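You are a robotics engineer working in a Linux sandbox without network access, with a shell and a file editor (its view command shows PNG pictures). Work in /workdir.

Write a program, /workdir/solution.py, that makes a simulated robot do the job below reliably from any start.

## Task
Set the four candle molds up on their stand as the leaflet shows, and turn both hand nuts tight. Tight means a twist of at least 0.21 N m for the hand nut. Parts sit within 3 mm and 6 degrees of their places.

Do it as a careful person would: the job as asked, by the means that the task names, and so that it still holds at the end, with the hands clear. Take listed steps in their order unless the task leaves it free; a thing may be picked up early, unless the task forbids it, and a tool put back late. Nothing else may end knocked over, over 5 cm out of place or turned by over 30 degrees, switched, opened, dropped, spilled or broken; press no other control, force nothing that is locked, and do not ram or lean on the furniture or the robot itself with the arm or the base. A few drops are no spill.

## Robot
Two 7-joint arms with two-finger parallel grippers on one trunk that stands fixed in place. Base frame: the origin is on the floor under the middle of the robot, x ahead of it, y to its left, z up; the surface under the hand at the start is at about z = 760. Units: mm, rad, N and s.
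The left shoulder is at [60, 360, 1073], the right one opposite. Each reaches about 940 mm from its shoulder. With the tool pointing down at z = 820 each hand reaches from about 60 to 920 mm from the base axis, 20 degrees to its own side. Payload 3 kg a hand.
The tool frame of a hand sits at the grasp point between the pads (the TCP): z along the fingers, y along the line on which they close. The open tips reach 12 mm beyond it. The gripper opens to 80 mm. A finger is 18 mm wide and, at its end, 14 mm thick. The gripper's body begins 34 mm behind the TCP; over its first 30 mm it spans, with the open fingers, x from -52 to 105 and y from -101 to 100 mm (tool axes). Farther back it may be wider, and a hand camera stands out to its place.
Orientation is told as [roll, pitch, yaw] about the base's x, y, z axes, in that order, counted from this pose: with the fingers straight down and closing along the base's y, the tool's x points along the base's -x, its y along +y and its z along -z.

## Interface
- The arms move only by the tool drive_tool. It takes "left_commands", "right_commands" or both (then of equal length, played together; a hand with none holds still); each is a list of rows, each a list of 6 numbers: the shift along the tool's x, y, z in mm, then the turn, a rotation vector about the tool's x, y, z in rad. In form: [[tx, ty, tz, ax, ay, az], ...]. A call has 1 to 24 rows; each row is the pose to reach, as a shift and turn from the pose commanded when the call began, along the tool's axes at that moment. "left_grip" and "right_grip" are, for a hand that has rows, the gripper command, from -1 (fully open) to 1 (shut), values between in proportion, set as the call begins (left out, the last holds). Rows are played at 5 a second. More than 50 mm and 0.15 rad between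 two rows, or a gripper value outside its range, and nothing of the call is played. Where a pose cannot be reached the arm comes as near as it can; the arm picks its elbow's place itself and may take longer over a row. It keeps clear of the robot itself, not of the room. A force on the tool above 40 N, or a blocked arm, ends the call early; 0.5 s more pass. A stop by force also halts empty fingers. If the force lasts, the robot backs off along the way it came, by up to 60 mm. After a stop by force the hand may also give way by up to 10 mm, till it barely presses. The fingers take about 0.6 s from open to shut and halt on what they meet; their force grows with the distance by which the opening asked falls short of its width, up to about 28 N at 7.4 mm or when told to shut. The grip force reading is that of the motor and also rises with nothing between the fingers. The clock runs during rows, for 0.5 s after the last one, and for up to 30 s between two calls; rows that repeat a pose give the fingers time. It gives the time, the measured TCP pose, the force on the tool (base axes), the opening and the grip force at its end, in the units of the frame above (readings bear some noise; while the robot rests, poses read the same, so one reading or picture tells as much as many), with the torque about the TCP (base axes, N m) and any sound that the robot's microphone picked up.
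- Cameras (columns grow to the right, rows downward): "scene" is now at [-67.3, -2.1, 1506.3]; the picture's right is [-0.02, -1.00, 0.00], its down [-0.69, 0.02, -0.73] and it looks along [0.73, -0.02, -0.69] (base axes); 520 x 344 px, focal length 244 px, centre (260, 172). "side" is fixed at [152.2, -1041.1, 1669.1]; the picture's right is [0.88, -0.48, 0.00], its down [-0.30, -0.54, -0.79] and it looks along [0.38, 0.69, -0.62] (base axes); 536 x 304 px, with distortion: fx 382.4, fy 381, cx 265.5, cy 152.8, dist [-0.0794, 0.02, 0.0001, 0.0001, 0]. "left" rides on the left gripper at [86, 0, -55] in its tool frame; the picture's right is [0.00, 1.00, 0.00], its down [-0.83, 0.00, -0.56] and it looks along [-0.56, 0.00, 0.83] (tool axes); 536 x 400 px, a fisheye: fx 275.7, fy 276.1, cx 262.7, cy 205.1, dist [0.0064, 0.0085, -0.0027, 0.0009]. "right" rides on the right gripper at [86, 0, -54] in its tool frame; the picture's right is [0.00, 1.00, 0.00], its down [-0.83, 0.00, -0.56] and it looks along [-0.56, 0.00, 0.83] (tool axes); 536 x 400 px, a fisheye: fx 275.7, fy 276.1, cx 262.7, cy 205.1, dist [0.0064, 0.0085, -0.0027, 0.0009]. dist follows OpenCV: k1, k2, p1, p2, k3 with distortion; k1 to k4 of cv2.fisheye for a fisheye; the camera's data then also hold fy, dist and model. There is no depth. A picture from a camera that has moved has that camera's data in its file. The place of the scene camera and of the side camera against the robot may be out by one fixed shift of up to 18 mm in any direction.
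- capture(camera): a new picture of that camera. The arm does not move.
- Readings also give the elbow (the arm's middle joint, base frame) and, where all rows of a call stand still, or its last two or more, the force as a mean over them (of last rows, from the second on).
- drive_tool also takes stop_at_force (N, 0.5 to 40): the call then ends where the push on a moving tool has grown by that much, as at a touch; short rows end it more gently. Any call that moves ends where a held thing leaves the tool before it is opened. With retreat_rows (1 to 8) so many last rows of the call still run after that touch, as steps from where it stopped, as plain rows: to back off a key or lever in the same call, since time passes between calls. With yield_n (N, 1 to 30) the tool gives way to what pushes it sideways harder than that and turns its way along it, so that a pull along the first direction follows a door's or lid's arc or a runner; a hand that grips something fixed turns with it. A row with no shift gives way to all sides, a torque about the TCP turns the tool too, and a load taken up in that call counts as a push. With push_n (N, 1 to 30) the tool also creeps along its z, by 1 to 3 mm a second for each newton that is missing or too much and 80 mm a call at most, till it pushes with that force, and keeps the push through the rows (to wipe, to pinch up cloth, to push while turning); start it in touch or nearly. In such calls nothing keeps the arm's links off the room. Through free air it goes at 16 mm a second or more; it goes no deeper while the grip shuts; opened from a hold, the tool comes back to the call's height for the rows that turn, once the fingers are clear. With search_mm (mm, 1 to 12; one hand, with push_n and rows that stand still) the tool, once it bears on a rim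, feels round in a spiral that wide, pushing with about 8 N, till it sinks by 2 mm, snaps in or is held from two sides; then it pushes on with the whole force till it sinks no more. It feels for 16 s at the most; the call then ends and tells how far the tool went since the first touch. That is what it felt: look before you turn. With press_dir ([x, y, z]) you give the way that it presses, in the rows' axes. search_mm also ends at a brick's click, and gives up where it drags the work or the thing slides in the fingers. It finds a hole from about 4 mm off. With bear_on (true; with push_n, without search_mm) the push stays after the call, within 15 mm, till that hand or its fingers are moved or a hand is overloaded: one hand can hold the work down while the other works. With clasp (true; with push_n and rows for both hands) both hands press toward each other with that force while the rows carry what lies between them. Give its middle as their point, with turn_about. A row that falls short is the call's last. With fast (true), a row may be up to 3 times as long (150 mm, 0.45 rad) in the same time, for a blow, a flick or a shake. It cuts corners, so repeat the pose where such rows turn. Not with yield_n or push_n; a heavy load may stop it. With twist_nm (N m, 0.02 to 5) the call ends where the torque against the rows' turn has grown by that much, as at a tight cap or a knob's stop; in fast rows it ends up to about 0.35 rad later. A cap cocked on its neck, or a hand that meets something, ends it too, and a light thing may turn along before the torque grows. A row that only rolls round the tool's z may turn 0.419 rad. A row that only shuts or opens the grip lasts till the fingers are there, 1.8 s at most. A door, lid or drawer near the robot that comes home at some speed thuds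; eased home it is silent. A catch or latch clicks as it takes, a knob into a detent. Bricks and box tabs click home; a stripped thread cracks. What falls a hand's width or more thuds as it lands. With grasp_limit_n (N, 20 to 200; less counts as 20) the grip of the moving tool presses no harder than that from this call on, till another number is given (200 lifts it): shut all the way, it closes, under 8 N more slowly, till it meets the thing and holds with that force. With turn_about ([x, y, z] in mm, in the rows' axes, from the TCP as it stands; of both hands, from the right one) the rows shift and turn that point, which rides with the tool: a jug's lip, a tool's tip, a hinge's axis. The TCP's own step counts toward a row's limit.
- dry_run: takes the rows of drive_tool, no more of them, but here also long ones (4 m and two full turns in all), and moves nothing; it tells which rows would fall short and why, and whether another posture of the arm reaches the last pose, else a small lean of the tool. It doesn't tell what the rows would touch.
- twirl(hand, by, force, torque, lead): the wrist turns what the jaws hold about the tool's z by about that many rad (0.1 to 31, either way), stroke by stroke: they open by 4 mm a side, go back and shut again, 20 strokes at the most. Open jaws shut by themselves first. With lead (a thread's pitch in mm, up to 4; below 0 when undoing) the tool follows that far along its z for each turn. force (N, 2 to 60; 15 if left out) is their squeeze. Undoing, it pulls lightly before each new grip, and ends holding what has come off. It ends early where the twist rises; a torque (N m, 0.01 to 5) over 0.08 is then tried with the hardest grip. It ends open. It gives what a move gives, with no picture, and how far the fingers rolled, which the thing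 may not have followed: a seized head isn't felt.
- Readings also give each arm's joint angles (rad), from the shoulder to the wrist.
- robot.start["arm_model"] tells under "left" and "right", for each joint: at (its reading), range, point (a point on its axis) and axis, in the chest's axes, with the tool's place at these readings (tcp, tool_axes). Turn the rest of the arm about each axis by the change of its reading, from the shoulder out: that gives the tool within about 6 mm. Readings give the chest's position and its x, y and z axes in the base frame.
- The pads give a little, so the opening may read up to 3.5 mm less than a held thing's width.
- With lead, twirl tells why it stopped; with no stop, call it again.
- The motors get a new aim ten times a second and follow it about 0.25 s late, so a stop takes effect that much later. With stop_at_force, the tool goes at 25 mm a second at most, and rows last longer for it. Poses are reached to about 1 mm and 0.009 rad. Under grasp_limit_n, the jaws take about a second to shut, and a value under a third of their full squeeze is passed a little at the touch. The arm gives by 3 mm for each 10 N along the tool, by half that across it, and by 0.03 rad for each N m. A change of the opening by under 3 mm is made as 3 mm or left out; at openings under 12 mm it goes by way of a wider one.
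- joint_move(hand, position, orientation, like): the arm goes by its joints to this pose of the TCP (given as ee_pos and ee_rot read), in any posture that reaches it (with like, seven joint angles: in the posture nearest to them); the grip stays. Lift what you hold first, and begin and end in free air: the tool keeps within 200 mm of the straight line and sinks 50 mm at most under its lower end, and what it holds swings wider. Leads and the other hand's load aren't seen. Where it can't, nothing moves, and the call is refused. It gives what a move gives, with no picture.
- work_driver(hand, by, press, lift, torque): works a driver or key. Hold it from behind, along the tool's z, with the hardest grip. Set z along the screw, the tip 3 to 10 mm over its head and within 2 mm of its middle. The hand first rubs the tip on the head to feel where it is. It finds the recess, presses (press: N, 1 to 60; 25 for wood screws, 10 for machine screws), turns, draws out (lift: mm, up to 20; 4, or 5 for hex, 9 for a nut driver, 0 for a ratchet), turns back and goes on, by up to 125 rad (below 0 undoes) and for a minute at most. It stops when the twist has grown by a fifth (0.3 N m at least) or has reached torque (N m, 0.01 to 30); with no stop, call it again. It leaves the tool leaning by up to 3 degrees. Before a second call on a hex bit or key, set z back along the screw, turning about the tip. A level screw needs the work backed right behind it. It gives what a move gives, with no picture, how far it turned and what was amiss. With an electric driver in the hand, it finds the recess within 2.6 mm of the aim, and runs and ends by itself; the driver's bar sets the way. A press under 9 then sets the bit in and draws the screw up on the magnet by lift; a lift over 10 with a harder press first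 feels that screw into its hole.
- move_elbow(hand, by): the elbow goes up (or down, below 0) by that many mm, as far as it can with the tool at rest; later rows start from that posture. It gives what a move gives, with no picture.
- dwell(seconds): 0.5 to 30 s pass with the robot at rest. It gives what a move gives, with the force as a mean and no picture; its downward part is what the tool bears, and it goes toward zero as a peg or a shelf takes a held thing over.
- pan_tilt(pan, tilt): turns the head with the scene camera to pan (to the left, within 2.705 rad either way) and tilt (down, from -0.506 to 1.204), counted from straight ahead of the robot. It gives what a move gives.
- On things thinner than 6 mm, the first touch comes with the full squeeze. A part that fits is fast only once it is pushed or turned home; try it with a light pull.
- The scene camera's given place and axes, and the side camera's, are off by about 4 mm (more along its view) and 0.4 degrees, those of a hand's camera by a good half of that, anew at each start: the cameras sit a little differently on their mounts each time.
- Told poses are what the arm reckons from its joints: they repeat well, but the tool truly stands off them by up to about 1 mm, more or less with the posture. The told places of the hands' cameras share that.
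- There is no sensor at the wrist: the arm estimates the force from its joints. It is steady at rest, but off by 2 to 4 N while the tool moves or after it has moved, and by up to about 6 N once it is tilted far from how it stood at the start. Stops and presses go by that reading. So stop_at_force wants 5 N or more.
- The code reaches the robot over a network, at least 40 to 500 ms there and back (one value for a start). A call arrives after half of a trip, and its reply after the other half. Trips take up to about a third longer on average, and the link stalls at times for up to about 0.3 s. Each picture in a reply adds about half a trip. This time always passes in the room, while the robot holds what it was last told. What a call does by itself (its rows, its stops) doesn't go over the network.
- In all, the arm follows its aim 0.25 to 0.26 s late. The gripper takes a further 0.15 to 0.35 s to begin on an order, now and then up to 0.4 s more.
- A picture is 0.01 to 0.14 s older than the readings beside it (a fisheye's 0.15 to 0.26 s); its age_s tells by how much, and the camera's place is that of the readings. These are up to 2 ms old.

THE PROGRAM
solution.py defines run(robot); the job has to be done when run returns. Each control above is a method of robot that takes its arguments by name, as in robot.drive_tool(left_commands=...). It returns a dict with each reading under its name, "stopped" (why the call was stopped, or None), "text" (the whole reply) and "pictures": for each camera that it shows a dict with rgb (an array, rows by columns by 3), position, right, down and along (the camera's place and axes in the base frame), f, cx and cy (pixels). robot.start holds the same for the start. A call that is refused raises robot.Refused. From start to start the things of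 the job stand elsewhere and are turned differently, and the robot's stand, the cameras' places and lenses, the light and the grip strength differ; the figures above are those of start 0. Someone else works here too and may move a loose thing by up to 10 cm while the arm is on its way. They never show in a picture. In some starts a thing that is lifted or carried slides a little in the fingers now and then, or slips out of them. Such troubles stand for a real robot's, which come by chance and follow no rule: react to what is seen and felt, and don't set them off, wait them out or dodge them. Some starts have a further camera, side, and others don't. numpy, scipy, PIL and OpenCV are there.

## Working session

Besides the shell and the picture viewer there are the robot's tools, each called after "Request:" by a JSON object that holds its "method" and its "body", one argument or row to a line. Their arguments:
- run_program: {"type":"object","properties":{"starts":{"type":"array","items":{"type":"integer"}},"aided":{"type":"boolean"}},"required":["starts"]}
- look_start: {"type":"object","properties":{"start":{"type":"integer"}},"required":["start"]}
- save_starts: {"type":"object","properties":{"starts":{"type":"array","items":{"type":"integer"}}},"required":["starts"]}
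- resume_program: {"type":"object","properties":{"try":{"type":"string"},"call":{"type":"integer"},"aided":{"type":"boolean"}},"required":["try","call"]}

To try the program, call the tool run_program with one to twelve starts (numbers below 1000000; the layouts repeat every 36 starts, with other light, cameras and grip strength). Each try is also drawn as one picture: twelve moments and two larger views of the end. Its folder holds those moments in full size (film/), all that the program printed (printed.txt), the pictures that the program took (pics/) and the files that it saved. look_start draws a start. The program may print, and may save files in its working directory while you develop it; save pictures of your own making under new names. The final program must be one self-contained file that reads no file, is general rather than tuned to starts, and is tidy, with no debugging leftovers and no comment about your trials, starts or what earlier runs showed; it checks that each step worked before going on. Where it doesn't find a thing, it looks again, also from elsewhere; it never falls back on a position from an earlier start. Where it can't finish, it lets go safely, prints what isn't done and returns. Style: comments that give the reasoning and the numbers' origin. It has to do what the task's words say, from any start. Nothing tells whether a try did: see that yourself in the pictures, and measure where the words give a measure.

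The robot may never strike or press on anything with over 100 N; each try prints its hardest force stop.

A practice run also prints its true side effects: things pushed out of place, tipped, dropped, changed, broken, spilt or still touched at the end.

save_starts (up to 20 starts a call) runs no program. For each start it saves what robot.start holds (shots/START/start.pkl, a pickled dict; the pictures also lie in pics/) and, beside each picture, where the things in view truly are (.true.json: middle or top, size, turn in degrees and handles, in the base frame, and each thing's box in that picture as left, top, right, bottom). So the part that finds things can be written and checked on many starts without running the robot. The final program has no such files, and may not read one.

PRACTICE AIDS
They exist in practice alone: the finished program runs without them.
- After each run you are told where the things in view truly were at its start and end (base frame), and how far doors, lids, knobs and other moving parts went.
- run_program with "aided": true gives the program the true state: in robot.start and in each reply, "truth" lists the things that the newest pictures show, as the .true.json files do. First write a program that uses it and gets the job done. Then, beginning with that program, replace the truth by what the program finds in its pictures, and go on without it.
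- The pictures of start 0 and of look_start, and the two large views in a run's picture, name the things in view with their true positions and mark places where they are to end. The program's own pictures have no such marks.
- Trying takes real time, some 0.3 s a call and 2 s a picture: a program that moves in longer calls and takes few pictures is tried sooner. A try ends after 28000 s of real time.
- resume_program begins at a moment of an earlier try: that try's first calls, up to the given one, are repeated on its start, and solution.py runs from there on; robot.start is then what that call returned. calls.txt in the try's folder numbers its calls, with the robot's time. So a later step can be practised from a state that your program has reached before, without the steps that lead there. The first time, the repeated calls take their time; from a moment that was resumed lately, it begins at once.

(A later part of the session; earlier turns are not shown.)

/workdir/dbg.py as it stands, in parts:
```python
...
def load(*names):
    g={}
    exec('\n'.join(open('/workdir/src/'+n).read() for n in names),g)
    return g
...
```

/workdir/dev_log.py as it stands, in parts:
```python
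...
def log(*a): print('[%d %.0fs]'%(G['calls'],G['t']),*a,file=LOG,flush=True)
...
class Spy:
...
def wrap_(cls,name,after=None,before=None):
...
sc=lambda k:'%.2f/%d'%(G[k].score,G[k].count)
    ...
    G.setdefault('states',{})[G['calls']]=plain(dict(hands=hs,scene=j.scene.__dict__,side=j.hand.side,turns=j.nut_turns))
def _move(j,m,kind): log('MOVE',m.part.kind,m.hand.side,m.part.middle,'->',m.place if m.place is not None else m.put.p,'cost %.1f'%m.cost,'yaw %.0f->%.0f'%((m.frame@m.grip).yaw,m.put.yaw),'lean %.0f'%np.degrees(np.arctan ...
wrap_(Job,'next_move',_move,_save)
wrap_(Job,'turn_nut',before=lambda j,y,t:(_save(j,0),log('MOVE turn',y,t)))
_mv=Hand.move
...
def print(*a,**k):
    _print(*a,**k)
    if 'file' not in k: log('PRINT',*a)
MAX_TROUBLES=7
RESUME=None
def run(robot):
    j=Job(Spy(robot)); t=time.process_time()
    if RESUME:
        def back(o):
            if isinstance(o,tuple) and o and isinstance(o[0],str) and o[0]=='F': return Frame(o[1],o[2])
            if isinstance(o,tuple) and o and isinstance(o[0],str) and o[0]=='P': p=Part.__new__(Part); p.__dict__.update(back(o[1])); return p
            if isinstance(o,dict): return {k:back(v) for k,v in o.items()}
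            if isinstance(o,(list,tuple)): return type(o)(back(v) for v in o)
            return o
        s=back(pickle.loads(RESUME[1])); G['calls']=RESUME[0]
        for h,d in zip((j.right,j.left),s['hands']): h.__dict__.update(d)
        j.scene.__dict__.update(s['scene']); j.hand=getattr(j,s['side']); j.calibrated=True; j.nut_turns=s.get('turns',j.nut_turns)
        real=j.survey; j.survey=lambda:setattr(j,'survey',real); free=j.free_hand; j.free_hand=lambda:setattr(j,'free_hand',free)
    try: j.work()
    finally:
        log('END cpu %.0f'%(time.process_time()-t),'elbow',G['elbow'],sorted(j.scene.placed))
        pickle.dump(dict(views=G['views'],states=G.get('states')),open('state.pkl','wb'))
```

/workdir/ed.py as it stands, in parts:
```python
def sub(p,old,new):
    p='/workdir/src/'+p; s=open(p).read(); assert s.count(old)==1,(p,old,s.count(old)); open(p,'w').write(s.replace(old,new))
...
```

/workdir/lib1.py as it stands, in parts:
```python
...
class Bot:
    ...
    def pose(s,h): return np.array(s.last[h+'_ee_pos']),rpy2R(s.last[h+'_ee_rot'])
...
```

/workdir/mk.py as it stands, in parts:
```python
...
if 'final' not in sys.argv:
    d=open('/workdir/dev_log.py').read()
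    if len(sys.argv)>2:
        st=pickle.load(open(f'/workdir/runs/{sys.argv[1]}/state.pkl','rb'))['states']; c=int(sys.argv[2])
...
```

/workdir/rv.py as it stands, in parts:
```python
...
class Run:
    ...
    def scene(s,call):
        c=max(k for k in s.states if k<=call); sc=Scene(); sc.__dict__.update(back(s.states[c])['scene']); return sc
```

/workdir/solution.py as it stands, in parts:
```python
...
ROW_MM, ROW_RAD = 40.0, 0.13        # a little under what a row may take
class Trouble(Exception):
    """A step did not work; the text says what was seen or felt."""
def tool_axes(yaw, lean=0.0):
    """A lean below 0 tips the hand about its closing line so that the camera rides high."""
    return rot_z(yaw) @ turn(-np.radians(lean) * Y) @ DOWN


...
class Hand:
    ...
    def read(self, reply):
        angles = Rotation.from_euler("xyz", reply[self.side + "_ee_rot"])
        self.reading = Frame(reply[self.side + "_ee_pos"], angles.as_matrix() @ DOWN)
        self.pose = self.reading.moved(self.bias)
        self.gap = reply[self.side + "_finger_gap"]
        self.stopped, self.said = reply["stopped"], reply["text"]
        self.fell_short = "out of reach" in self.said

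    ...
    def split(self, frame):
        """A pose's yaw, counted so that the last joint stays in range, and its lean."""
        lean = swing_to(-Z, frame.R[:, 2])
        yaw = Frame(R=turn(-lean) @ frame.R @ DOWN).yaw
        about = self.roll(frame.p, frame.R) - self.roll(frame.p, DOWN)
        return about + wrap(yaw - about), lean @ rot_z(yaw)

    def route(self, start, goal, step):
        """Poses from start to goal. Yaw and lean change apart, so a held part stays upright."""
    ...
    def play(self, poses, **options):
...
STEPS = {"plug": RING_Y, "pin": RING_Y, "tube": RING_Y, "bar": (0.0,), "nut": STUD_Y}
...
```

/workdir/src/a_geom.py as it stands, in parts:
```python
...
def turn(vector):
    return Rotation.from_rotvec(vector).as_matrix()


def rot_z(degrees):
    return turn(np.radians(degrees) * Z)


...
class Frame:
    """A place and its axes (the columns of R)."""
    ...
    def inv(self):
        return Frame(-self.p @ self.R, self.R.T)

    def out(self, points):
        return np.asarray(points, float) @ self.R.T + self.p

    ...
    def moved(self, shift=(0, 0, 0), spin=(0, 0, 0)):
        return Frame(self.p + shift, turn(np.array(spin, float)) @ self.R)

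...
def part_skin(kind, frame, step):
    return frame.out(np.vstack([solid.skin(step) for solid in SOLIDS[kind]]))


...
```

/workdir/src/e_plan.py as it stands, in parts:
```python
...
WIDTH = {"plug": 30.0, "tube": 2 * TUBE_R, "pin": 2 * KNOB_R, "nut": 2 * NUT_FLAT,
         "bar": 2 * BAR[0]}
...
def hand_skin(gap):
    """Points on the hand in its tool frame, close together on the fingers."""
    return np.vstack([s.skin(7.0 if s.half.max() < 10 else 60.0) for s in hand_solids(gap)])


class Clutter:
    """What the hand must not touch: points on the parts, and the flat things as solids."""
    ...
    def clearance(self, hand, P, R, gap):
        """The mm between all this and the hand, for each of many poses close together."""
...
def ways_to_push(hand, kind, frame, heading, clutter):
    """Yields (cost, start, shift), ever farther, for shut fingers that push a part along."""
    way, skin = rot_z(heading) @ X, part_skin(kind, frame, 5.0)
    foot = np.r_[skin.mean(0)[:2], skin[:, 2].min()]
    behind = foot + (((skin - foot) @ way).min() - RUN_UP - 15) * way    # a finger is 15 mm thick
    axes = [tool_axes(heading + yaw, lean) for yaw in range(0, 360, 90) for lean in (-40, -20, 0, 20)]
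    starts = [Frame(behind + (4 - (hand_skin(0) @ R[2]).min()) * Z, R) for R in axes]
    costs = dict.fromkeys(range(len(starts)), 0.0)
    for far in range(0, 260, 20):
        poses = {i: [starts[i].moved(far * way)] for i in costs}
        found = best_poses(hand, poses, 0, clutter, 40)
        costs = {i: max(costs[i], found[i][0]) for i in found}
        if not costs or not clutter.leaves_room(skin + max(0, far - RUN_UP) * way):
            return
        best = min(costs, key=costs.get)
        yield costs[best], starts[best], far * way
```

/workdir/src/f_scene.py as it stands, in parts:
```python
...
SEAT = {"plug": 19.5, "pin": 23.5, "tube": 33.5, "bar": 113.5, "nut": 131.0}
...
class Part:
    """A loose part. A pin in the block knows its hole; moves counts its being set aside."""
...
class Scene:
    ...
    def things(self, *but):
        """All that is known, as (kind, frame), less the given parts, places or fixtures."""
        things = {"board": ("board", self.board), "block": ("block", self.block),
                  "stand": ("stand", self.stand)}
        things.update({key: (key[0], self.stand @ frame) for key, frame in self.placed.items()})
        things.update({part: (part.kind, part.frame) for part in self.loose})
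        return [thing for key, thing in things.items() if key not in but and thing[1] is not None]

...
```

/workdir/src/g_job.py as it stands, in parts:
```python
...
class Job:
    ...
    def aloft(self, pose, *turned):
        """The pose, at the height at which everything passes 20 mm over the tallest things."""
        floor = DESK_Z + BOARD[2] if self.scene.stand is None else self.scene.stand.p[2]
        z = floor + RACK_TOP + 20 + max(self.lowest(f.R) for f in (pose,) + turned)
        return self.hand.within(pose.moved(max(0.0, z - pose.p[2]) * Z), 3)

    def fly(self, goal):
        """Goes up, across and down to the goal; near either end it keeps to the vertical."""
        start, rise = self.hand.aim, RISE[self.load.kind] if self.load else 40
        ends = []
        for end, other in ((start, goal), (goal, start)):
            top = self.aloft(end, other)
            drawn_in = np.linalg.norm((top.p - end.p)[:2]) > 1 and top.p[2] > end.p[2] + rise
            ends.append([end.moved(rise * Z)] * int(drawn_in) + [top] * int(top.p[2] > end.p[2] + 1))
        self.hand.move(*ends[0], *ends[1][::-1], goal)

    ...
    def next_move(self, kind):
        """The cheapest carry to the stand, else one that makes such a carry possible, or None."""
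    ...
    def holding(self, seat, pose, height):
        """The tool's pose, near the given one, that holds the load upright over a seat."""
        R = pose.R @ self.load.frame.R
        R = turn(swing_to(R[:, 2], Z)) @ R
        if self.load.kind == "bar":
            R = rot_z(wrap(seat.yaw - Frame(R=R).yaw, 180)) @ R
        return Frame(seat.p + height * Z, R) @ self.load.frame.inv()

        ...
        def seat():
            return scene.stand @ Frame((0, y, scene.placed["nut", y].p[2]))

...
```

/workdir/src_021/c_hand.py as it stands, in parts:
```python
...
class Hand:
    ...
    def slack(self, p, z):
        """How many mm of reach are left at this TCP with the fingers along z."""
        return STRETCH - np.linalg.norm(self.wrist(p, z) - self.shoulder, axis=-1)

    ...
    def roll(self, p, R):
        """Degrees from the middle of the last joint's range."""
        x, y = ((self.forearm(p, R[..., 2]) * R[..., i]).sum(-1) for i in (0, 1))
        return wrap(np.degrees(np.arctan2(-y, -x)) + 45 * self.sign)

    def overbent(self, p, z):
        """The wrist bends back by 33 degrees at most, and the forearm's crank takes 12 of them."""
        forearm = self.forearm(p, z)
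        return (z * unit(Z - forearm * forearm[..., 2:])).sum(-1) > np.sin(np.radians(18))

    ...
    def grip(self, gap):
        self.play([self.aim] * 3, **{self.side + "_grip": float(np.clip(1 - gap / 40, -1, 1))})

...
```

```bash
cd /workdir && cat src/f_scene.py; cat ed.py; ls runs
```

```text
# ---------------------------------------------------------------------------
# What lies where
# ---------------------------------------------------------------------------
# The leaflet's steps in their order, with each part's places along the stand.
STEPS = {"plug": RING_Y, "pin": RING_Y, "tube": RING_Y, "bar": (0.0,), "nut": STUD_Y}
# Heights of a part's foot on the stand: where it first meets its place, and where it is home.
# A plug stands in its ring, a pin sinks 21 mm into the plug, a tube rests on the plug's flange
# and the bar on the tubes; a nut slides 7 mm onto its stud and is screwed down onto the bar.
MOUTH = {"plug": RING_TOP, "pin": 44.5, "tube": 44.5, "bar": STUD_TOP, "nut": STUD_TOP}
SEAT = {"plug": 19.5, "pin": 23.5, "tube": 33.5, "bar": 113.5, "nut": 131.0}
NUT_DOWN = SEAT["bar"] + BAR[2]
RACK_TOP = SEAT["pin"] + PIN_H
SPIN = {"nut": 10, "bar": 2}     # degrees that a fit may turn what is not round


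class Part:
    """A loose part. A pin in the block knows its hole; moves counts its being set aside."""

    def __init__(self, kind, frame, hole=None):
        self.kind, self.frame, self.hole, self.moves = kind, frame, hole, 0

    @property
    def middle(self):
        return self.frame.out(HEIGHT[self.kind] / 2 * Z)


def leaning_pin(views, foot, others):
    """A pin in a hole about 22 mm deep. It leans by 2.5 degrees, any way."""
    leans = [0 * X] + [np.radians(2.5) * rot_z(a) @ X for a in range(0, 360, 60)]
    fits = [fit(views, "pin", foot.moved(spin=lean), freedom((0.3, 0.3, 0.3), (2, 2, 0)), others,
                pivot=11) for lean in leans]
    return max(fits, key=lambda f: f.merit)


class Scene:
    def __init__(self):
        self.stand = self.board = self.block = None
        self.loose = []
        self.placed = {}      # (kind, place): the part's frame on the stand

    def things(self, *but):
        """All that is known, as (kind, frame), less the given parts, places or fixtures."""
        things = {"board": ("board", self.board), "block": ("block", self.block),
                  "stand": ("stand", self.stand)}
        things.update({key: (key[0], self.stand @ frame) for key, frame in self.placed.items()})
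        things.update({part: (part.kind, part.frame) for part in self.loose})
        return [thing for key, thing in things.items() if key not in but and thing[1] is not None]

    def open_places(self, kind):
        return [y for y in STEPS[kind] if (kind, y) not in self.placed]

    def step(self):
        """The kind of part whose turn it is, or None when all are on the stand."""
        return next((kind for kind in STEPS if self.open_places(kind)), None)

    def missing(self, kind):
        return len(self.open_places(kind)) - sum(part.kind == kind for part in self.loose)

    def seat(self, kind, y):
        """Pins and tubes go by their plug, which has 0.6 mm of play in its ring."""
        on_plug = kind in ("pin", "tube")
        xy = self.placed["plug", y].p[:2] if on_plug else (0, y)
        return self.stand @ Frame((*xy, SEAT[kind]))

    def find_stand(self, views):
        starts = spots(views, "stand", DESK_Z + BOARD[2], 2)
        starts += [self.stand] if self.stand is not None else []
        fits = [best_pose(views, "stand", [start],
                          [(kind, start @ frame) for (kind, _), frame in self.placed.items()])
                for start in starts]
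        best = max(fits, key=lambda f: f.merit, default=None)
        if best is not None and best.score > 0.55:
            self.stand = best.frame
            return True
        return False

    def find_board(self, views):
        starts = [start.moved(-BOARD[2] * Z) for start in spots(views, "board", self.stand.p[2], 1)]
        found = best_pose(views, "board", starts, self.things("board"))
        if found is None or found.score < 0.4:
            raise Trouble("the board was not found")
        self.board = found.frame
        block = self.board @ Frame(BLOCK_AT)
        self.block = best_pose(nearest_views(views, block.p), "block", [block], []).frame

    def unclaimed(self, margin, raised):
        """The cells of the search that are clear of known parts, on the desk or else on wood."""
        cells = self.board.into(GRID + self.stand.p[2] * Z)
        free = (SOLIDS["board"][0].distance(cells) < 150) & (cells[..., 0] > DESK_EDGE)
        free &= LEAFLET[1].distance(LEAFLET[0].into(cells)) > 0
        wood = np.zeros_like(free)
        for kind, frame in self.things("board"):
            level = GRID + frame.out(HEIGHT[kind] / 2 * Z)[2] * Z
            gap = SOLIDS[kind][0].distance(frame.into(level))
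            if kind == "stand" or raised and kind in ("bar", "block"):
                wood |= gap < 0
            elif kind != "pin":
                free &= gap > margin
        return free & (wood == raised)

    def has_room(self, kind, frame, mm):
        """A real part rests on something and reaches into nothing, give or take so many mm."""
        skin = part_skin(kind, frame, 5.0)
        gaps = [(solid.distance(other.into(skin)).min(), other_kind == "stand" and solid.rounded)
                for other_kind, other in self.things() for solid in SOLIDS[other_kind]]
        gaps.append((skin[:, 2].min() - self.board.p[2], False))
        known = [Part(*thing).middle for thing in self.things()]
        return (min(gaps)[0] < mm and all(gap > -mm or hollow for gap, hollow in gaps)
                and all(np.linalg.norm(other - Part(kind, frame).middle) > 12 for other in known))

    def claim(self, kind, frame):
        if self.has_room(kind, frame, 4):
            self.loose.append(Part(kind, frame))

    def search(self, views, kind, raised):
        """Lists the parts of a kind that are plain to see, and gives back the doubtful ones.

        Raised, it looks for dropped ones on the stand, the bar and the block, all about 20 mm high.
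        """
        if kind == "pin" and not raised:
            for hole in map(Frame, BLOCK_HOLES):
                foot = self.block @ hole
                found = leaning_pin(nearest_views(views, foot.p + 80 * Z), foot, self.things())
                if found.score > 0.6 and self.missing(kind) > 0:
                    self.loose.append(Part(kind, found.frame, hole))
        if self.missing(kind) == 0:
            return []
        candidates, free = [], self.unclaimed(0.35 * WIDTH[kind], raised)
        floor = self.stand.p[2] + 20 * raised
        for sign in (sign for sign in SIGNS if sign.endswith(kind)):
            for spot in spots(views, sign, floor, self.missing(kind) + 4, free):
                if kind != "nut" or all(np.linalg.norm(spot.p - c[1].p) > 6 for c in candidates):
                    near = nearest_views(views, spot.p + SIGNS[sign][0] * Z, 4)
                    candidates.append((sign, spot, near))
        fits = {}
        for tipped in (False, True):
            for i, (sign, spot, near) in enumerate(candidates):
                if self.missing(kind) > 0 and not (i in fits and fits[i].score > 0.85):
                    found = best_pose(near, kind, resting_poses(sign, spot, tipped), self.things())
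                    if found and (i not in fits or found.merit > fits[i].merit):
                        fits[i] = found
                    if i in fits and fits[i].score > (0.75 if tipped else 0.85):
                        if fits[i].frame.tilt < 1:
                            self.claim(kind, fits[i].frame)
        return sorted((f for f in fits.values() if f.score > 0.35), key=lambda f: -f.score)

    def follow(self, part, views):
        """Measures a loose part anew as the hand nears it."""
        others, spin = self.things(part), SPIN.get(part.kind, 0)
        if part.hole is not None:
            self.block = fit(views, "block", self.block, freedom((2, 2, 0.5), (0, 0, 1)),
                             self.things("block")).frame
            found = leaning_pin(views, self.block @ part.hole, self.things(part))
        elif part.frame.tilt < 1:
            found = fit(views, part.kind, part.frame, freedom((5, 5, 0.7), (0, 0, spin)), others,
                        (9, 6, 4, 2.5, 2))
        else:
            free = freedom((1.5, 1.5, 1.5), (3, 3, spin), part.frame.R)
            found = fit(views, part.kind, part.frame, free, others)
        now = fit(views[-1:], part.kind, found.frame, freedom((0.5, 0.5, 0.5)), others, (3, 2))
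        if now.refutes(0.5) or np.linalg.norm(found.frame.p - part.frame.p) > 10:
            raise Trouble(f"a {part.kind} is not where it was seen")
        part.frame = found.frame

    def follow_stand(self, views, in_hand):
        """Measures the stand anew: it is loose, and a push of 3 N shifts it."""
        found = fit(views, "stand", self.stand, freedom((4, 4, 0.3), (0, 0, 1.5)),
                    self.things("stand") + in_hand, (9, 6, 4, 2.5, 2))
        if found.refutes(0.45):
            raise Trouble("the stand is not where it was seen")
        self.stand = found.frame

    def see_placed(self, views, kind, y, in_hand=()):
        """Tells whether a part is at its place on the stand, and keeps its pose if so."""
        seat, others = self.seat(kind, y), self.things((kind, y)) + list(in_hand)
        if kind == "pin":
            found = leaning_pin(views, seat, others)
        elif kind == "nut":       # at any turn, and anywhere down its thread
            found = max((fit(views, kind, seat.moved(-down * Z, spin * Z),
                             freedom((0.3, 0.3, 2), (0, 0, 12)), others, (6, 4, 2.5, 2))
                         for down in (1, 6) for spin in np.radians((0, 15, 30))),
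                        key=lambda f: f.merit)
            seat = seat.moved(np.clip(found.frame.p[2] - seat.p[2], -8, 0) * Z)
        else:                     # a tube that was pressed on may lean a little with its plug
            spin = (1, 1, 0) if kind == "tube" else (0, 0, SPIN.get(kind, 0))
            found = fit(views, kind, seat, freedom((0.7, 0.7, 0.7), spin), others, (6, 4, 2.5, 2),
                        pivot=0)
        there = found.score > 0.55 and np.linalg.norm(found.frame.p - seat.p) < 3
        if there:
            self.placed[kind, y] = self.stand.inv() @ found.frame
        return there

    def see_stuck(self, views, kind, y):
        """Lists a part that has caught on the rim of its place as loose, to be set in again."""
        depth = MOUTH[kind] - SEAT[kind]
        starts = [self.seat(kind, y).moved(share * depth * Z, 0.02 * X) for share in (0.5, 1)]
        found = best_pose(views, kind, starts, self.things())
        if found.score > 0.7 and found.count > 40 and found.frame.tilt < 15:
            self.loose.append(Part(kind, found.frame))
def sub(p,old,new):
    p='/workdir/src/'+p; s=open(p).read(); assert s.count(old)==1,(p,old,s.count(old)); open(p,'w').write(s.replace(old,new))
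def between(p,a,b,new):
    p='/workdir/src/'+p; s=open(p).read(); i=s.index(a); j=s.index(b,i) if b else len(s); open(p,'w').write(s[:i]+new+s[j:])
003_start0
004_start0
005_start0
006_start0
007_start0
007_start72
008_start12
008_start17
008_start30
008_start35
008_start9
009_start12
009_start17
009_start32
009_start35
010_start35
011_start35
012_start1
013_start1
014_start0
014_start10
014_start17
014_start3
014_start32
014_start33
015_start0
016_start38
016_start39
016_start46
016_start48
016_start69
016_start71
017_start71
018_start71
019_start100
019_start107
019_start76
019_start77
019_start78
019_start80
019_start90
019_start91
019_start92
019_start93
019_start97
019_start98
020_start17
021_start114
021_start117
021_start119
021_start129
021_start131
021_start133
021_start134
021_start136
021_start137
021_start139
021_start142
021_start143
```

```bash
cd /workdir && for d in runs/019_* runs/021_*; do echo "== $d"; grep -E "left the|Looking again|Trying again|SOUND" $d/log.txt | cut -c1-170 | head -8; done 2>/dev/null | head -150
```

```text
== runs/019_start100
[95 225s] PRINT Looking again: a plug is not where it was seen
[132 328s] PRINT Looking again: no plug was found that a hand can take to the stand
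[169 439s] PRINT Looking again: no plug was found that a hand can take to the stand
[228 607s] PRINT Looking again: a plug is not where it was seen
[282 753s] PRINT Looking again: no plug was found that a hand can take to the stand
== runs/019_start107
[289 618s] PRINT Looking again: the left arm did not get to its goal: stopped in row 23 (left hand): the arm was blocked; the commanded pose is now the measured one
[323 696s] PRINT Looking again: the left arm did not get to its goal: stopped in row 23 (left hand): the arm was blocked (forearm on something outside); the commanded pos
[357 772s] PRINT Looking again: the left arm did not get to its goal: stopped in row 22 (left hand): the arm was blocked (forearm on something outside); the commanded pos
[391 847s] PRINT Looking again: the left arm did not get to its goal: stopped in row 21 (left hand): the arm was blocked; the commanded pose is now the measured one
[425 922s] PRINT Looking again: the left arm did not get to its goal: stopped in row 20 (left hand): the arm was blocked (forearm on something outside); the commanded pos
== runs/019_start76
[42 112s] PRINT Looking again: a plug is not where it was seen
== runs/019_start77
== runs/019_start78
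[63 167s] PRINT Looking again: a plug is not where it was seen
[142 370s] PRINT Looking again: a plug is not where it was seen
[184 492s] PRINT Looking again: a plug is not where it was seen
[226 615s] PRINT Looking again: a plug is not where it was seen
[268 737s] PRINT Looking again: a plug is not where it was seen
== runs/019_start80
[90 199s] PRINT Looking again: a plug is not where it was seen
[127 283s]   stop drive_tool stopped in row 14 (left hand): the held thing left the tool; the commanded pose is now the measured one []
[127 283s]   SOUND heard: thud
[127 283s]   SOUND stopped in row 14 (left hand): the held thing left the tool; the commanded pose is now the measured one
[127 283s]   STUCK from [794.4 130.4 886.1] yaw -90 z [   0.    0. -100.] roll -28 slack 32 at [ 618.2  103.6 1000. ] yaw -70 z [   0.   -0. -100.] roll -0 slack 171 goal
[127 283s] PRINT Looking again: the left arm did not get to its goal: stopped in row 14 (left hand): the held thing left the tool; the commanded pose is now the measured 
== runs/019_start90
[174 420s] PRINT Trying again: the plug does not go into its place
[353 784s] PRINT Trying again: the tube does not go into its place
[361 807s] PRINT Looking again: the tube met something on its way over the pin
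== runs/019_start91
[91 215s] PRINT Looking again: no plug was found that a hand can take to the stand
[402 860s] PRINT Looking again: a nut is not where it was seen
== runs/019_start92
[78 194s] PRINT Looking again: the plug is not in the fingers (opening 0.0)
[140 361s] PRINT Looking again: a plug is not where it was seen
[218 555s] PRINT Looking again: a plug is not where it was seen
[386 900s]   stop drive_tool stopped in row 5 (right hand): the held thing left the tool; the commanded pose is now the measured one []
[386 900s]   SOUND stopped in row 5 (right hand): the held thing left the tool; the commanded pose is now the measured one
[386 900s]   STUCK from [690.9 151.6 855. ] yaw -170 z [ 38.   7. -92.] roll 95 slack 50 at [690.9 151.  886. ] yaw -170 z [ 38.   7. -92.] roll 95 slack 52 goals ['[690.
[386 900s] PRINT Looking again: the right arm did not get to its goal: stopped in row 5 (right hand): the held thing left the tool; the commanded pose is now the measured
== runs/019_start93
[81 168s] PRINT Looking again: no plug was found that a hand can take to the stand
[108 218s] PRINT Looking again: no plug was found that a hand can take to the stand
[142 306s] PRINT Looking again: a plug is not where it was seen
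[169 353s] PRINT Looking again: no plug was found that a hand can take to the stand
[203 441s] PRINT Looking again: a plug is not where it was seen
== runs/019_start97
[67 166s] PRINT Looking again: a plug is not where it was seen
[112 271s] PRINT Looking again: no plug was found that a hand can take to the stand
[139 328s] PRINT Looking again: no plug was found that a hand can take to the stand
[167 399s] PRINT Looking again: no plug was found that a hand can take to the stand
[195 467s] PRINT Looking again: no plug was found that a hand can take to the stand
== runs/019_start98
[75 163s]   stop drive_tool stopped in row 4 (left hand): the held thing left the tool; the commanded pose is now the measured one []
[75 163s]   SOUND stopped in row 4 (left hand): the held thing left the tool; the commanded pose is now the measured one
[75 163s]   STUCK from [714.5 186.9 884.5] yaw -60 z [   0.    0. -100.] roll -0 slack 124 at [ 714.1  187.3 1005.9] yaw -60 z [  -0.    0. -100.] roll -0 slack 108 goals
[75 163s] PRINT Looking again: the left arm did not get to its goal: stopped in row 4 (left hand): the held thing left the tool; the commanded pose is now the measured on
[159 347s] PRINT Looking again: a plug is not where it was seen
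[326 663s]   stop drive_tool stopped in row 11 (right hand): the held thing left the tool; the commanded pose is now the measured one []
[326 663s]   SOUND heard: thud
[326 663s]   SOUND stopped in row 11 (right hand): the held thing left the tool; the commanded pose is now the measured one
== runs/021_start114
== runs/021_start117
[259 511s]   stop drive_tool stopped in row 24 (left hand): the held thing left the tool; the commanded pose is now the measured one []
[259 511s]   SOUND stopped in row 24 (left hand): the held thing left the tool; the commanded pose is now the measured one
[259 511s]   STUCK from [863.2 104.8 885.1] yaw -170 z [ 38.   7. -92.] roll -99 slack 23 at [635.2 155.4 912.7] yaw -80 z [ -7.  38. -92.] roll -2 slack 142 goals ['[ 86
[259 511s] PRINT Looking again: the left arm did not get to its goal: stopped in row 24 (left hand): the held thing left the tool; the commanded pose is now the measured 
== runs/021_start119
[368 716s]   stop drive_tool stopped in row 10 (left hand): the held thing left the tool; the commanded pose is now the measured one []
[368 716s]   SOUND heard: thud
[368 716s]   SOUND stopped in row 10 (left hand): the held thing left the tool; the commanded pose is now the measured one
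[368 716s]   STUCK from [620.4  63.8 820.6] yaw -56 z [  -4.    6. -100.] roll 19 slack 151 at [643.7  59.  957. ] yaw -78 z [  -2.    8. -100.] roll -4 slack 126 goals [
[368 716s] PRINT Looking again: the nut is not in the fingers (opening 0.0)
== runs/021_start129
[78 179s] PRINT Looking again: a plug is not where it was seen
== runs/021_start131
== runs/021_start133
== runs/021_start134
[118 277s] PRINT Looking again: a plug is not where it was seen
[278 632s]   stop drive_tool stopped in row 4 (right hand): the held thing left the tool; the commanded pose is now the measured one []
[278 632s]   SOUND stopped in row 4 (right hand): the held thing left the tool; the commanded pose is now the measured one
[278 632s]   STUCK from [709.5  44.9 854.4] yaw 130 z [ 25. -29. -92.] roll 38 slack 43 at [710.   44.7 884. ] yaw 130 z [ 24. -29. -93.] roll 40 slack 42 goals ['[709.8 
[278 632s] PRINT Looking again: the right arm did not get to its goal: stopped in row 4 (right hand): the held thing left the tool; the commanded pose is now the measured
[337 778s]   stop drive_tool stopped in row 4 (right hand): the held thing left the tool; the commanded pose is now the measured one []
[337 778s]   SOUND stopped in row 4 (right hand): the held thing left the tool; the commanded pose is now the measured one
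[337 778s]   STUCK from [713.9 185.2 884.4] yaw -140 z [ 29.  25. -92.] roll 135 slack 22 at [713.7 184.2 996.3] yaw -140 z [ 29.  25. -92.] roll 135 slack 19 goals ['[ 7
== runs/021_start136
== runs/021_start137
[43 120s] PRINT Looking again: a plug is not where it was seen
[308 684s] PRINT Looking again: the tube is not seen in its place
[385 863s] PRINT Looking again: the tube is not seen in its place
[463 1046s]   stop drive_tool stopped in row 14 (left hand): the held thing left the tool; the commanded pose is now the measured one []
[463 1046s]   SOUND heard: thud
[463 1046s]   SOUND stopped in row 14 (left hand): the held thing left the tool; the commanded pose is now the measured one
[463 1046s]   STUCK from [863.6  55.3 884.7] yaw -170 z [ 38.   7. -92.] roll -97 slack 4 at [ 770.6   79.8 1018.6] yaw -130 z [ 25.  29. -92.] roll -53 slack 47 goals ['
[463 1046s] PRINT Looking again: the left arm did not get to its goal: stopped in row 14 (left hand): the held thing left the tool; the commanded pose is now the measured
== runs/021_start139
[241 491s]   stop drive_tool stopped in row 14 (left hand): the held thing left the tool; the commanded pose is now the measured one []
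[241 491s]   SOUND heard: thud
[241 491s]   SOUND stopped in row 14 (left hand): the held thing left the tool; the commanded pose is now the measured one
[241 491s]   STUCK from [836.4 183.7 884.7] yaw 170 z [ 13.  -2. -99.] roll -132 slack 31 at [ 758.7  163.4 1021.2] yaw -140 z [ 10.   8. -99.] roll -76 slack 73 goals ['
[241 491s] PRINT Looking again: the left arm did not get to its goal: stopped in row 14 (left hand): the held thing left the tool; the commanded pose is now the measured 
[334 690s]   stop drive_tool stopped in row 5 (right hand): the held thing left the tool; the commanded pose is now the measured one []
[334 690s]   SOUND stopped in row 5 (right hand): the held thing left the tool; the commanded pose is now the measured one
[334 690s]   STUCK from [662.6 105.6 854.4] yaw 130 z [ 17. -20. -97.] roll 38 slack 40 at [662.5 105.2 884.4] yaw 130 z [ 16. -20. -97.] roll 39 slack 40 goals ['[662.4 
== runs/021_start142
[340 783s]   stop drive_tool stopped in row 11 (right hand): the held thing left the tool; the commanded pose is now the measured one []
[340 783s]   SOUND heard: thud
[340 783s]   SOUND stopped in row 11 (right hand): the held thing left the tool; the commanded pose is now the measured one
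[340 783s]   STUCK from [ 688.4 -492.7  818.5] yaw -106 z [  3.  76. -65.] roll -112 slack 102 at [ 711.3 -442.2  965.5] yaw -74 z [-33.  54. -77.] roll -108 slack 40 goa
[340 783s] PRINT Looking again: the nut is not in the fingers (opening 0.0)
== runs/021_start143
```

```bash
cd /workdir && awk 'length>100 {print FILENAME": "FNR": "length}' src/*.py; cat t35.py; cat t20.py | head -60
```

```text
src/e_plan.py: 150: 102
src/g_job.py: 72: 101
from rv import *
import t8
j=Job(t8.Rob); j.scene=sc=Run('021_start137').scene(500); j.right.fence=sc.board.p[1]+375; j.left.wall=sc.board.p[1]+700
p=[p for p in sc.loose if p.kind=='tube'][0]
rng=np.random.default_rng(int(sys.argv[1])); kind=sys.argv[2]; sc.loose.remove(p)
if kind=='nut':
    sc.loose=[]; sc.placed['tube',96.]=Frame((0,96,SEAT['tube'])); sc.placed['bar',0.]=Frame((0,0,SEAT['bar']))
for n in range(int(sys.argv[3])):
    while n or kind!='tube' or sys.argv[1]!='0':
        a=rng.uniform(0,180); c=np.array([rng.uniform(620,880),rng.uniform(-220,200) if kind=='tube' else rng.uniform(-500,80),sc.stand.p[2]+(18 if kind=='tube' else 15)])
        tilt=90 if kind=='tube' else rng.choice([0,90,180]); R=rot_z(a)@turn(np.radians(tilt)*Y)
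        if tilt!=90: c[2]-=6.5
        p=Part(kind,Frame(c-HEIGHT[kind]/2*R[:,2],R))
        if Clutter(sc.things()).leaves_room(part_skin(kind,p.frame,5)): break
    sc.loose.append(p); t0=time.time(); m=j.next_move(kind); s='%s%.0f%s'%(m.hand.side[0],m.cost,'' if m.place else ' aside') if m else 'none'
    if not m:
        P=list(j.pushes(p)); b=min(P,key=lambda q:q[0],default=None); s+=' push %s %.0f %s'%(b[1].side,b[0],b[3]) if b else ' NO PUSH'
    print(p.middle[:2].round(),'%.0f'%p.frame.tilt,(p.frame.R[:2,2]*10).round(),s,'%.0fs'%(time.time()-t0),flush=True); sc.loose.remove(p)
from rv import *
import t8
def sim(j):
    sc=j.scene; out=''; j.right.fence=sc.board.p[1]+375; j.left.wall=sc.board.p[1]+700
    for n in range(30):
        kind=sc.step()
        if not kind: break
        try: m=j.next_move(kind)
        except Trouble as e: out+=' FAIL '+str(e); break
        j.hand=m.hand; lean=np.degrees(np.arctan2(-m.grip.R[2,0],-m.grip.R[2,2]))
        if m.place is None:
            m.part.frame=Frame((*(m.put@m.grip.inv()).out(Z*HEIGHT[m.part.kind]/2)[:2],sc.stand.p[2])); m.part.moves+=1; out+=' [%s %s%.0f/%.0f>%d,%d]'%(m.part.kind,m.hand.side[0],m.cost,lean,*m.part.frame.p[:2])
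        else:
            sc.loose.remove(m.part); sc.placed[kind,m.place]=Frame((0,m.place,SEAT[kind]))
            if m.cost>15 or lean<-40 or lean>10 or kind=='nut' and abs(lean)>1: out+=' %s:%s%.0f/%.0f'%(kind[:2],m.hand.side[0],m.cost,lean)
    return out
for a in sys.argv[1:]:
    j=Job(t8.Rob); t0=time.time()
    if '_' in a: j.scene=Run(a.split(':')[0]).scene(int(a.split(':')[1]))
    else:
        th,off=t8.layout(int(a)); sc=j.scene
        for k,f in th:
            f=Frame(f.p,f.R)
            if k in('board','stand'): setattr(sc,k,f)
            else: sc.loose.append(Part(k,f))
        sc.block=sc.board@Frame(BLOCK_AT)
    print(a,sim(j),'%.0fs'%(time.time()-t0),flush=True)
```

```bash
cd /workdir && cat > t36.py <<'EOF'
from rv import *
import t8
j=Job(t8.Rob); j.scene=sc=Run('021_start137').scene(500); j.right.fence=sc.board.p[1]+375; j.left.wall=sc.board.p[1]+700
sc.loose=[]; sc.placed['tube',96.]=Frame((0,96,SEAT['tube'])); sc.placed['bar',0.]=Frame((0,0,SEAT['bar']))
for c in [(680,-330),(700,50),(760,-420),(640,-100)]:
    R=rot_z(20)@turn(np.pi*Y); p=Part('nut',Frame((*c,sc.stand.p[2]+17),R)); sc.loose=[p]
    m=j.next_move('nut')
    if not m: print(c,'none'); continue
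    cl=Clutter(sc.things(p)); take=m.frame@m.grip
    for name,f in (('take',take),('put',m.put)):
        print(c,name,m.hand.side,'cost %.0f'%m.cost,f.p.round(1),'z',f.R[:,2].round(2),'clear %.1f'%cl.clearance(m.hand,f.p[None],f.R[None],42)[0],'camlow %.0f'%np.degrees(np.arctan2(-f.R[2,0],-f.R[2,2])),'roll %.0f'%m.hand.roll(f.p,f.R),'slack %.0f'%m.hand.slack(f.p,f.R[:,2]),'overbent',m.hand.overbent(f.p,f.R[:,2]))
    held=m.grip.inv(); fin=m.put@held; low=part_skin('nut',fin,4.)[:,2].min(); pose=m.put.moved((sc.stand.p[2]-low)*Z)
    print('   lowered: shift %.1f'%(sc.stand.p[2]-low),'tilt %.0f'%fin.tilt,'hand low %.1f'%(pose.out(hand_skin(30))[:,2].min()-sc.stand.p[2]))
EOF
python3 t36.py
```

```text
(680, -330) take right cost 196 [ 678.8 -332.5  791.9] z [ 0.3  0.7 -0.6] clear 7.7 camlow -53 roll -86 slack 212 overbent False
(680, -330) put right cost 196 [617.6  15.3 792.8] z [ 0.5  0.3 -0.8] clear 18.6 camlow 38 roll 151 slack 208 overbent False
   lowered: shift -2.6 tilt 90 hand low -10.8
(700, 50) take left cost 195 [697.2  49.  796.3] z [ 0.8  0.3 -0.5] clear 3.1 camlow -60 roll 3 slack 160 overbent False
(700, 50) put left cost 195 [633.1  32.5 792.7] z [ 0.4 -0.3 -0.9] clear 18.6 camlow 30 roll -23 slack 211 overbent False
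   lowered: shift -2.3 tilt 90 hand low 3.0
(760, -420) take right cost 197 [ 757.4 -420.9  791.9] z [ 0.8  0.3 -0.6] clear 7.3 camlow -53 roll -75 slack 183 overbent False
(760, -420) put right cost 197 [617.6  15.3 792.8] z [ 0.5  0.3 -0.8] clear 18.6 camlow 38 roll 151 slack 208 overbent False
   lowered: shift -2.7 tilt 90 hand low -10.8
(640, -100) take left cost 193 [ 637.4 -100.9  791.9] z [ 0.8  0.3 -0.6] clear 7.7 camlow -53 roll -14 slack 107 overbent False
(640, -100) put left cost 193 [ 617.5 -162.6  792.8] z [ 0.5 -0.3 -0.8] clear 18.6 camlow 38 roll 110 slack 119 overbent False
   lowered: shift -2.7 tilt 90 hand low -10.8
```

```bash
cd /workdir && python3 - <<'EOF'
from ed import *
sub('e_plan.py','''    axes = [tool_axes(heading + yaw, lean) for yaw in range(0, 360, 90) for lean in (-40, -20, 0, 20)]
''','''    axes = [tool_axes(heading + yaw, lean)
            for yaw in range(0, 360, 90) for lean in (-40, -20, 0, 20)]
''')
sub('g_job.py','''            drawn_in = np.linalg.norm((top.p - end.p)[:2]) > 1 and top.p[2] > end.p[2] + rise
            ends.append([end.moved(rise * Z)] * int(drawn_in) + [top] * int(top.p[2] > end.p[2] + 1))
''','''            climb, drawn_in = top.p[2] - end.p[2], np.linalg.norm((top.p - end.p)[:2]) > 1
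            corners = [end.moved(rise * Z)] if drawn_in and climb > rise else []
            ends.append(corners + [top] if climb > 1 else [])
''')
s=open('dev_log.py').read()
s=s.replace("def _move(j,m,kind): log('MOVE',","def _move(j,m,kind):\n    if m is None: return log('MOVE none',kind)\n    log('MOVE',")
s=s.replace("MAX_TROUBLES=7\n","""wrap_(Job,'push_clear',lambda j,r,k:log('PUSHED',k,j.hand.side,j.hand.aim.p))
DROPS=None
_ins=Job.insert
def _insert(j,y,pose):
    kind,h=j.load.kind,j.hand; n=G.setdefault('carried',{}); n[kind]=n.get(kind,0)+1
    if G.get('drops',{}).get(kind)==n[kind]:
        rng=G['rng']; over=j.aloft(j.holding(j.scene.seat(kind,y),pose,0)); top=j.aloft(h.aim,over)
        way=h.route(h.aim,top,ROW_MM)+[top]*2+h.route(top,over,ROW_MM); i=int(rng.integers(0,max(1,int(.7*len(way)))))
        if kind=='bar': i=min(i,2)
        if i: h.play(way[:i])
        log('FORCED DROP',kind,h.pose.p)
        if not h.stopped: h.play((way[i:]+way[-1:]*4)[:5],**{h.side+'_grip':float(np.clip(1-(WIDTH[kind]+25)/40,-1,1))})
        h.grip(0); raise Trouble('forced drop')
    return _ins(j,y,pose)
Job.insert=_insert
""")
s=s.replace("    j=Job(Spy(robot)); t=time.process_time()\n","""    j=Job(Spy(robot)); t=time.process_time()
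    if DROPS and not RESUME:
        G['rng']=rng=np.random.default_rng(int(robot.start['pictures']['scene']['rgb'].astype(int).sum()))
        G['drops']={k:int(rng.integers(1,len(STEPS[k])+1)) for k in DROPS[int(rng.integers(len(DROPS)))]}; log('DROPS',G['drops'])
""")
open('dev_log.py','w').write(s)
s=open('mk.py').read()
s=s.replace("    if len(sys.argv)>2:","    if len(sys.argv)==2: d=d.replace('DROPS=None','DROPS=%r'%[a.split('+') for a in sys.argv[1].split(',')])\n    if len(sys.argv)>2:")
open('mk.py','w').write(s)
s=open('t20.py').read()
s=s.replace("""        try: m=j.next_move(kind)
        except Trouble as e: out+=' FAIL '+str(e); break
""","""        m=j.next_move(kind)
        if not m: out+=' FAIL '+kind; break
""")
open('t20.py','w').write(s)
EOF
python3 mk.py tube+nut && grep -n "^DROPS" solution.py && python3 -c "
import pickle,glob
d=pickle.load(open(sorted(glob.glob('shots/*/start.pkl'))[0],'rb')); print(list(d.keys())[:40]); print(d['pictures'].keys())"; python3 t20.py 1 7 13 2>&1 | tail -5
```

```text
1738:DROPS=[['tube', 'nut']]
['stopped', 'text', 'time', 'left_ee_pos', 'left_ee_rot', 'left_contact_force', 'left_torque', 'left_finger_gap', 'left_gripper_force', 'left_joint angles', 'left_elbow', 'right_ee_pos', 'right_ee_rot', 'right_contact_force', 'right_torque', 'right_finger_gap', 'right_gripper_force', 'right_joint angles', 'right_elbow', 'chest position', 'chest axes', 'head pan, tilt', 'pictures', 'arm_model']
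dict_keys(['scene', 'right', 'left', 'side'])
1  tu:r7/-45 [tube l2/-0>695,75] [tube l6/-22>650,134] nu:r1/-6 56s
7  tu:r7/-45 tu:r16/-30 [tube l4/-7>650,135] nu:r1/-6 49s
13  pl:l27/-38 tu:r7/-45 [tube l3/-7>665,120] [tube l12/-22>665,105] nu:r1/-6 57s
```

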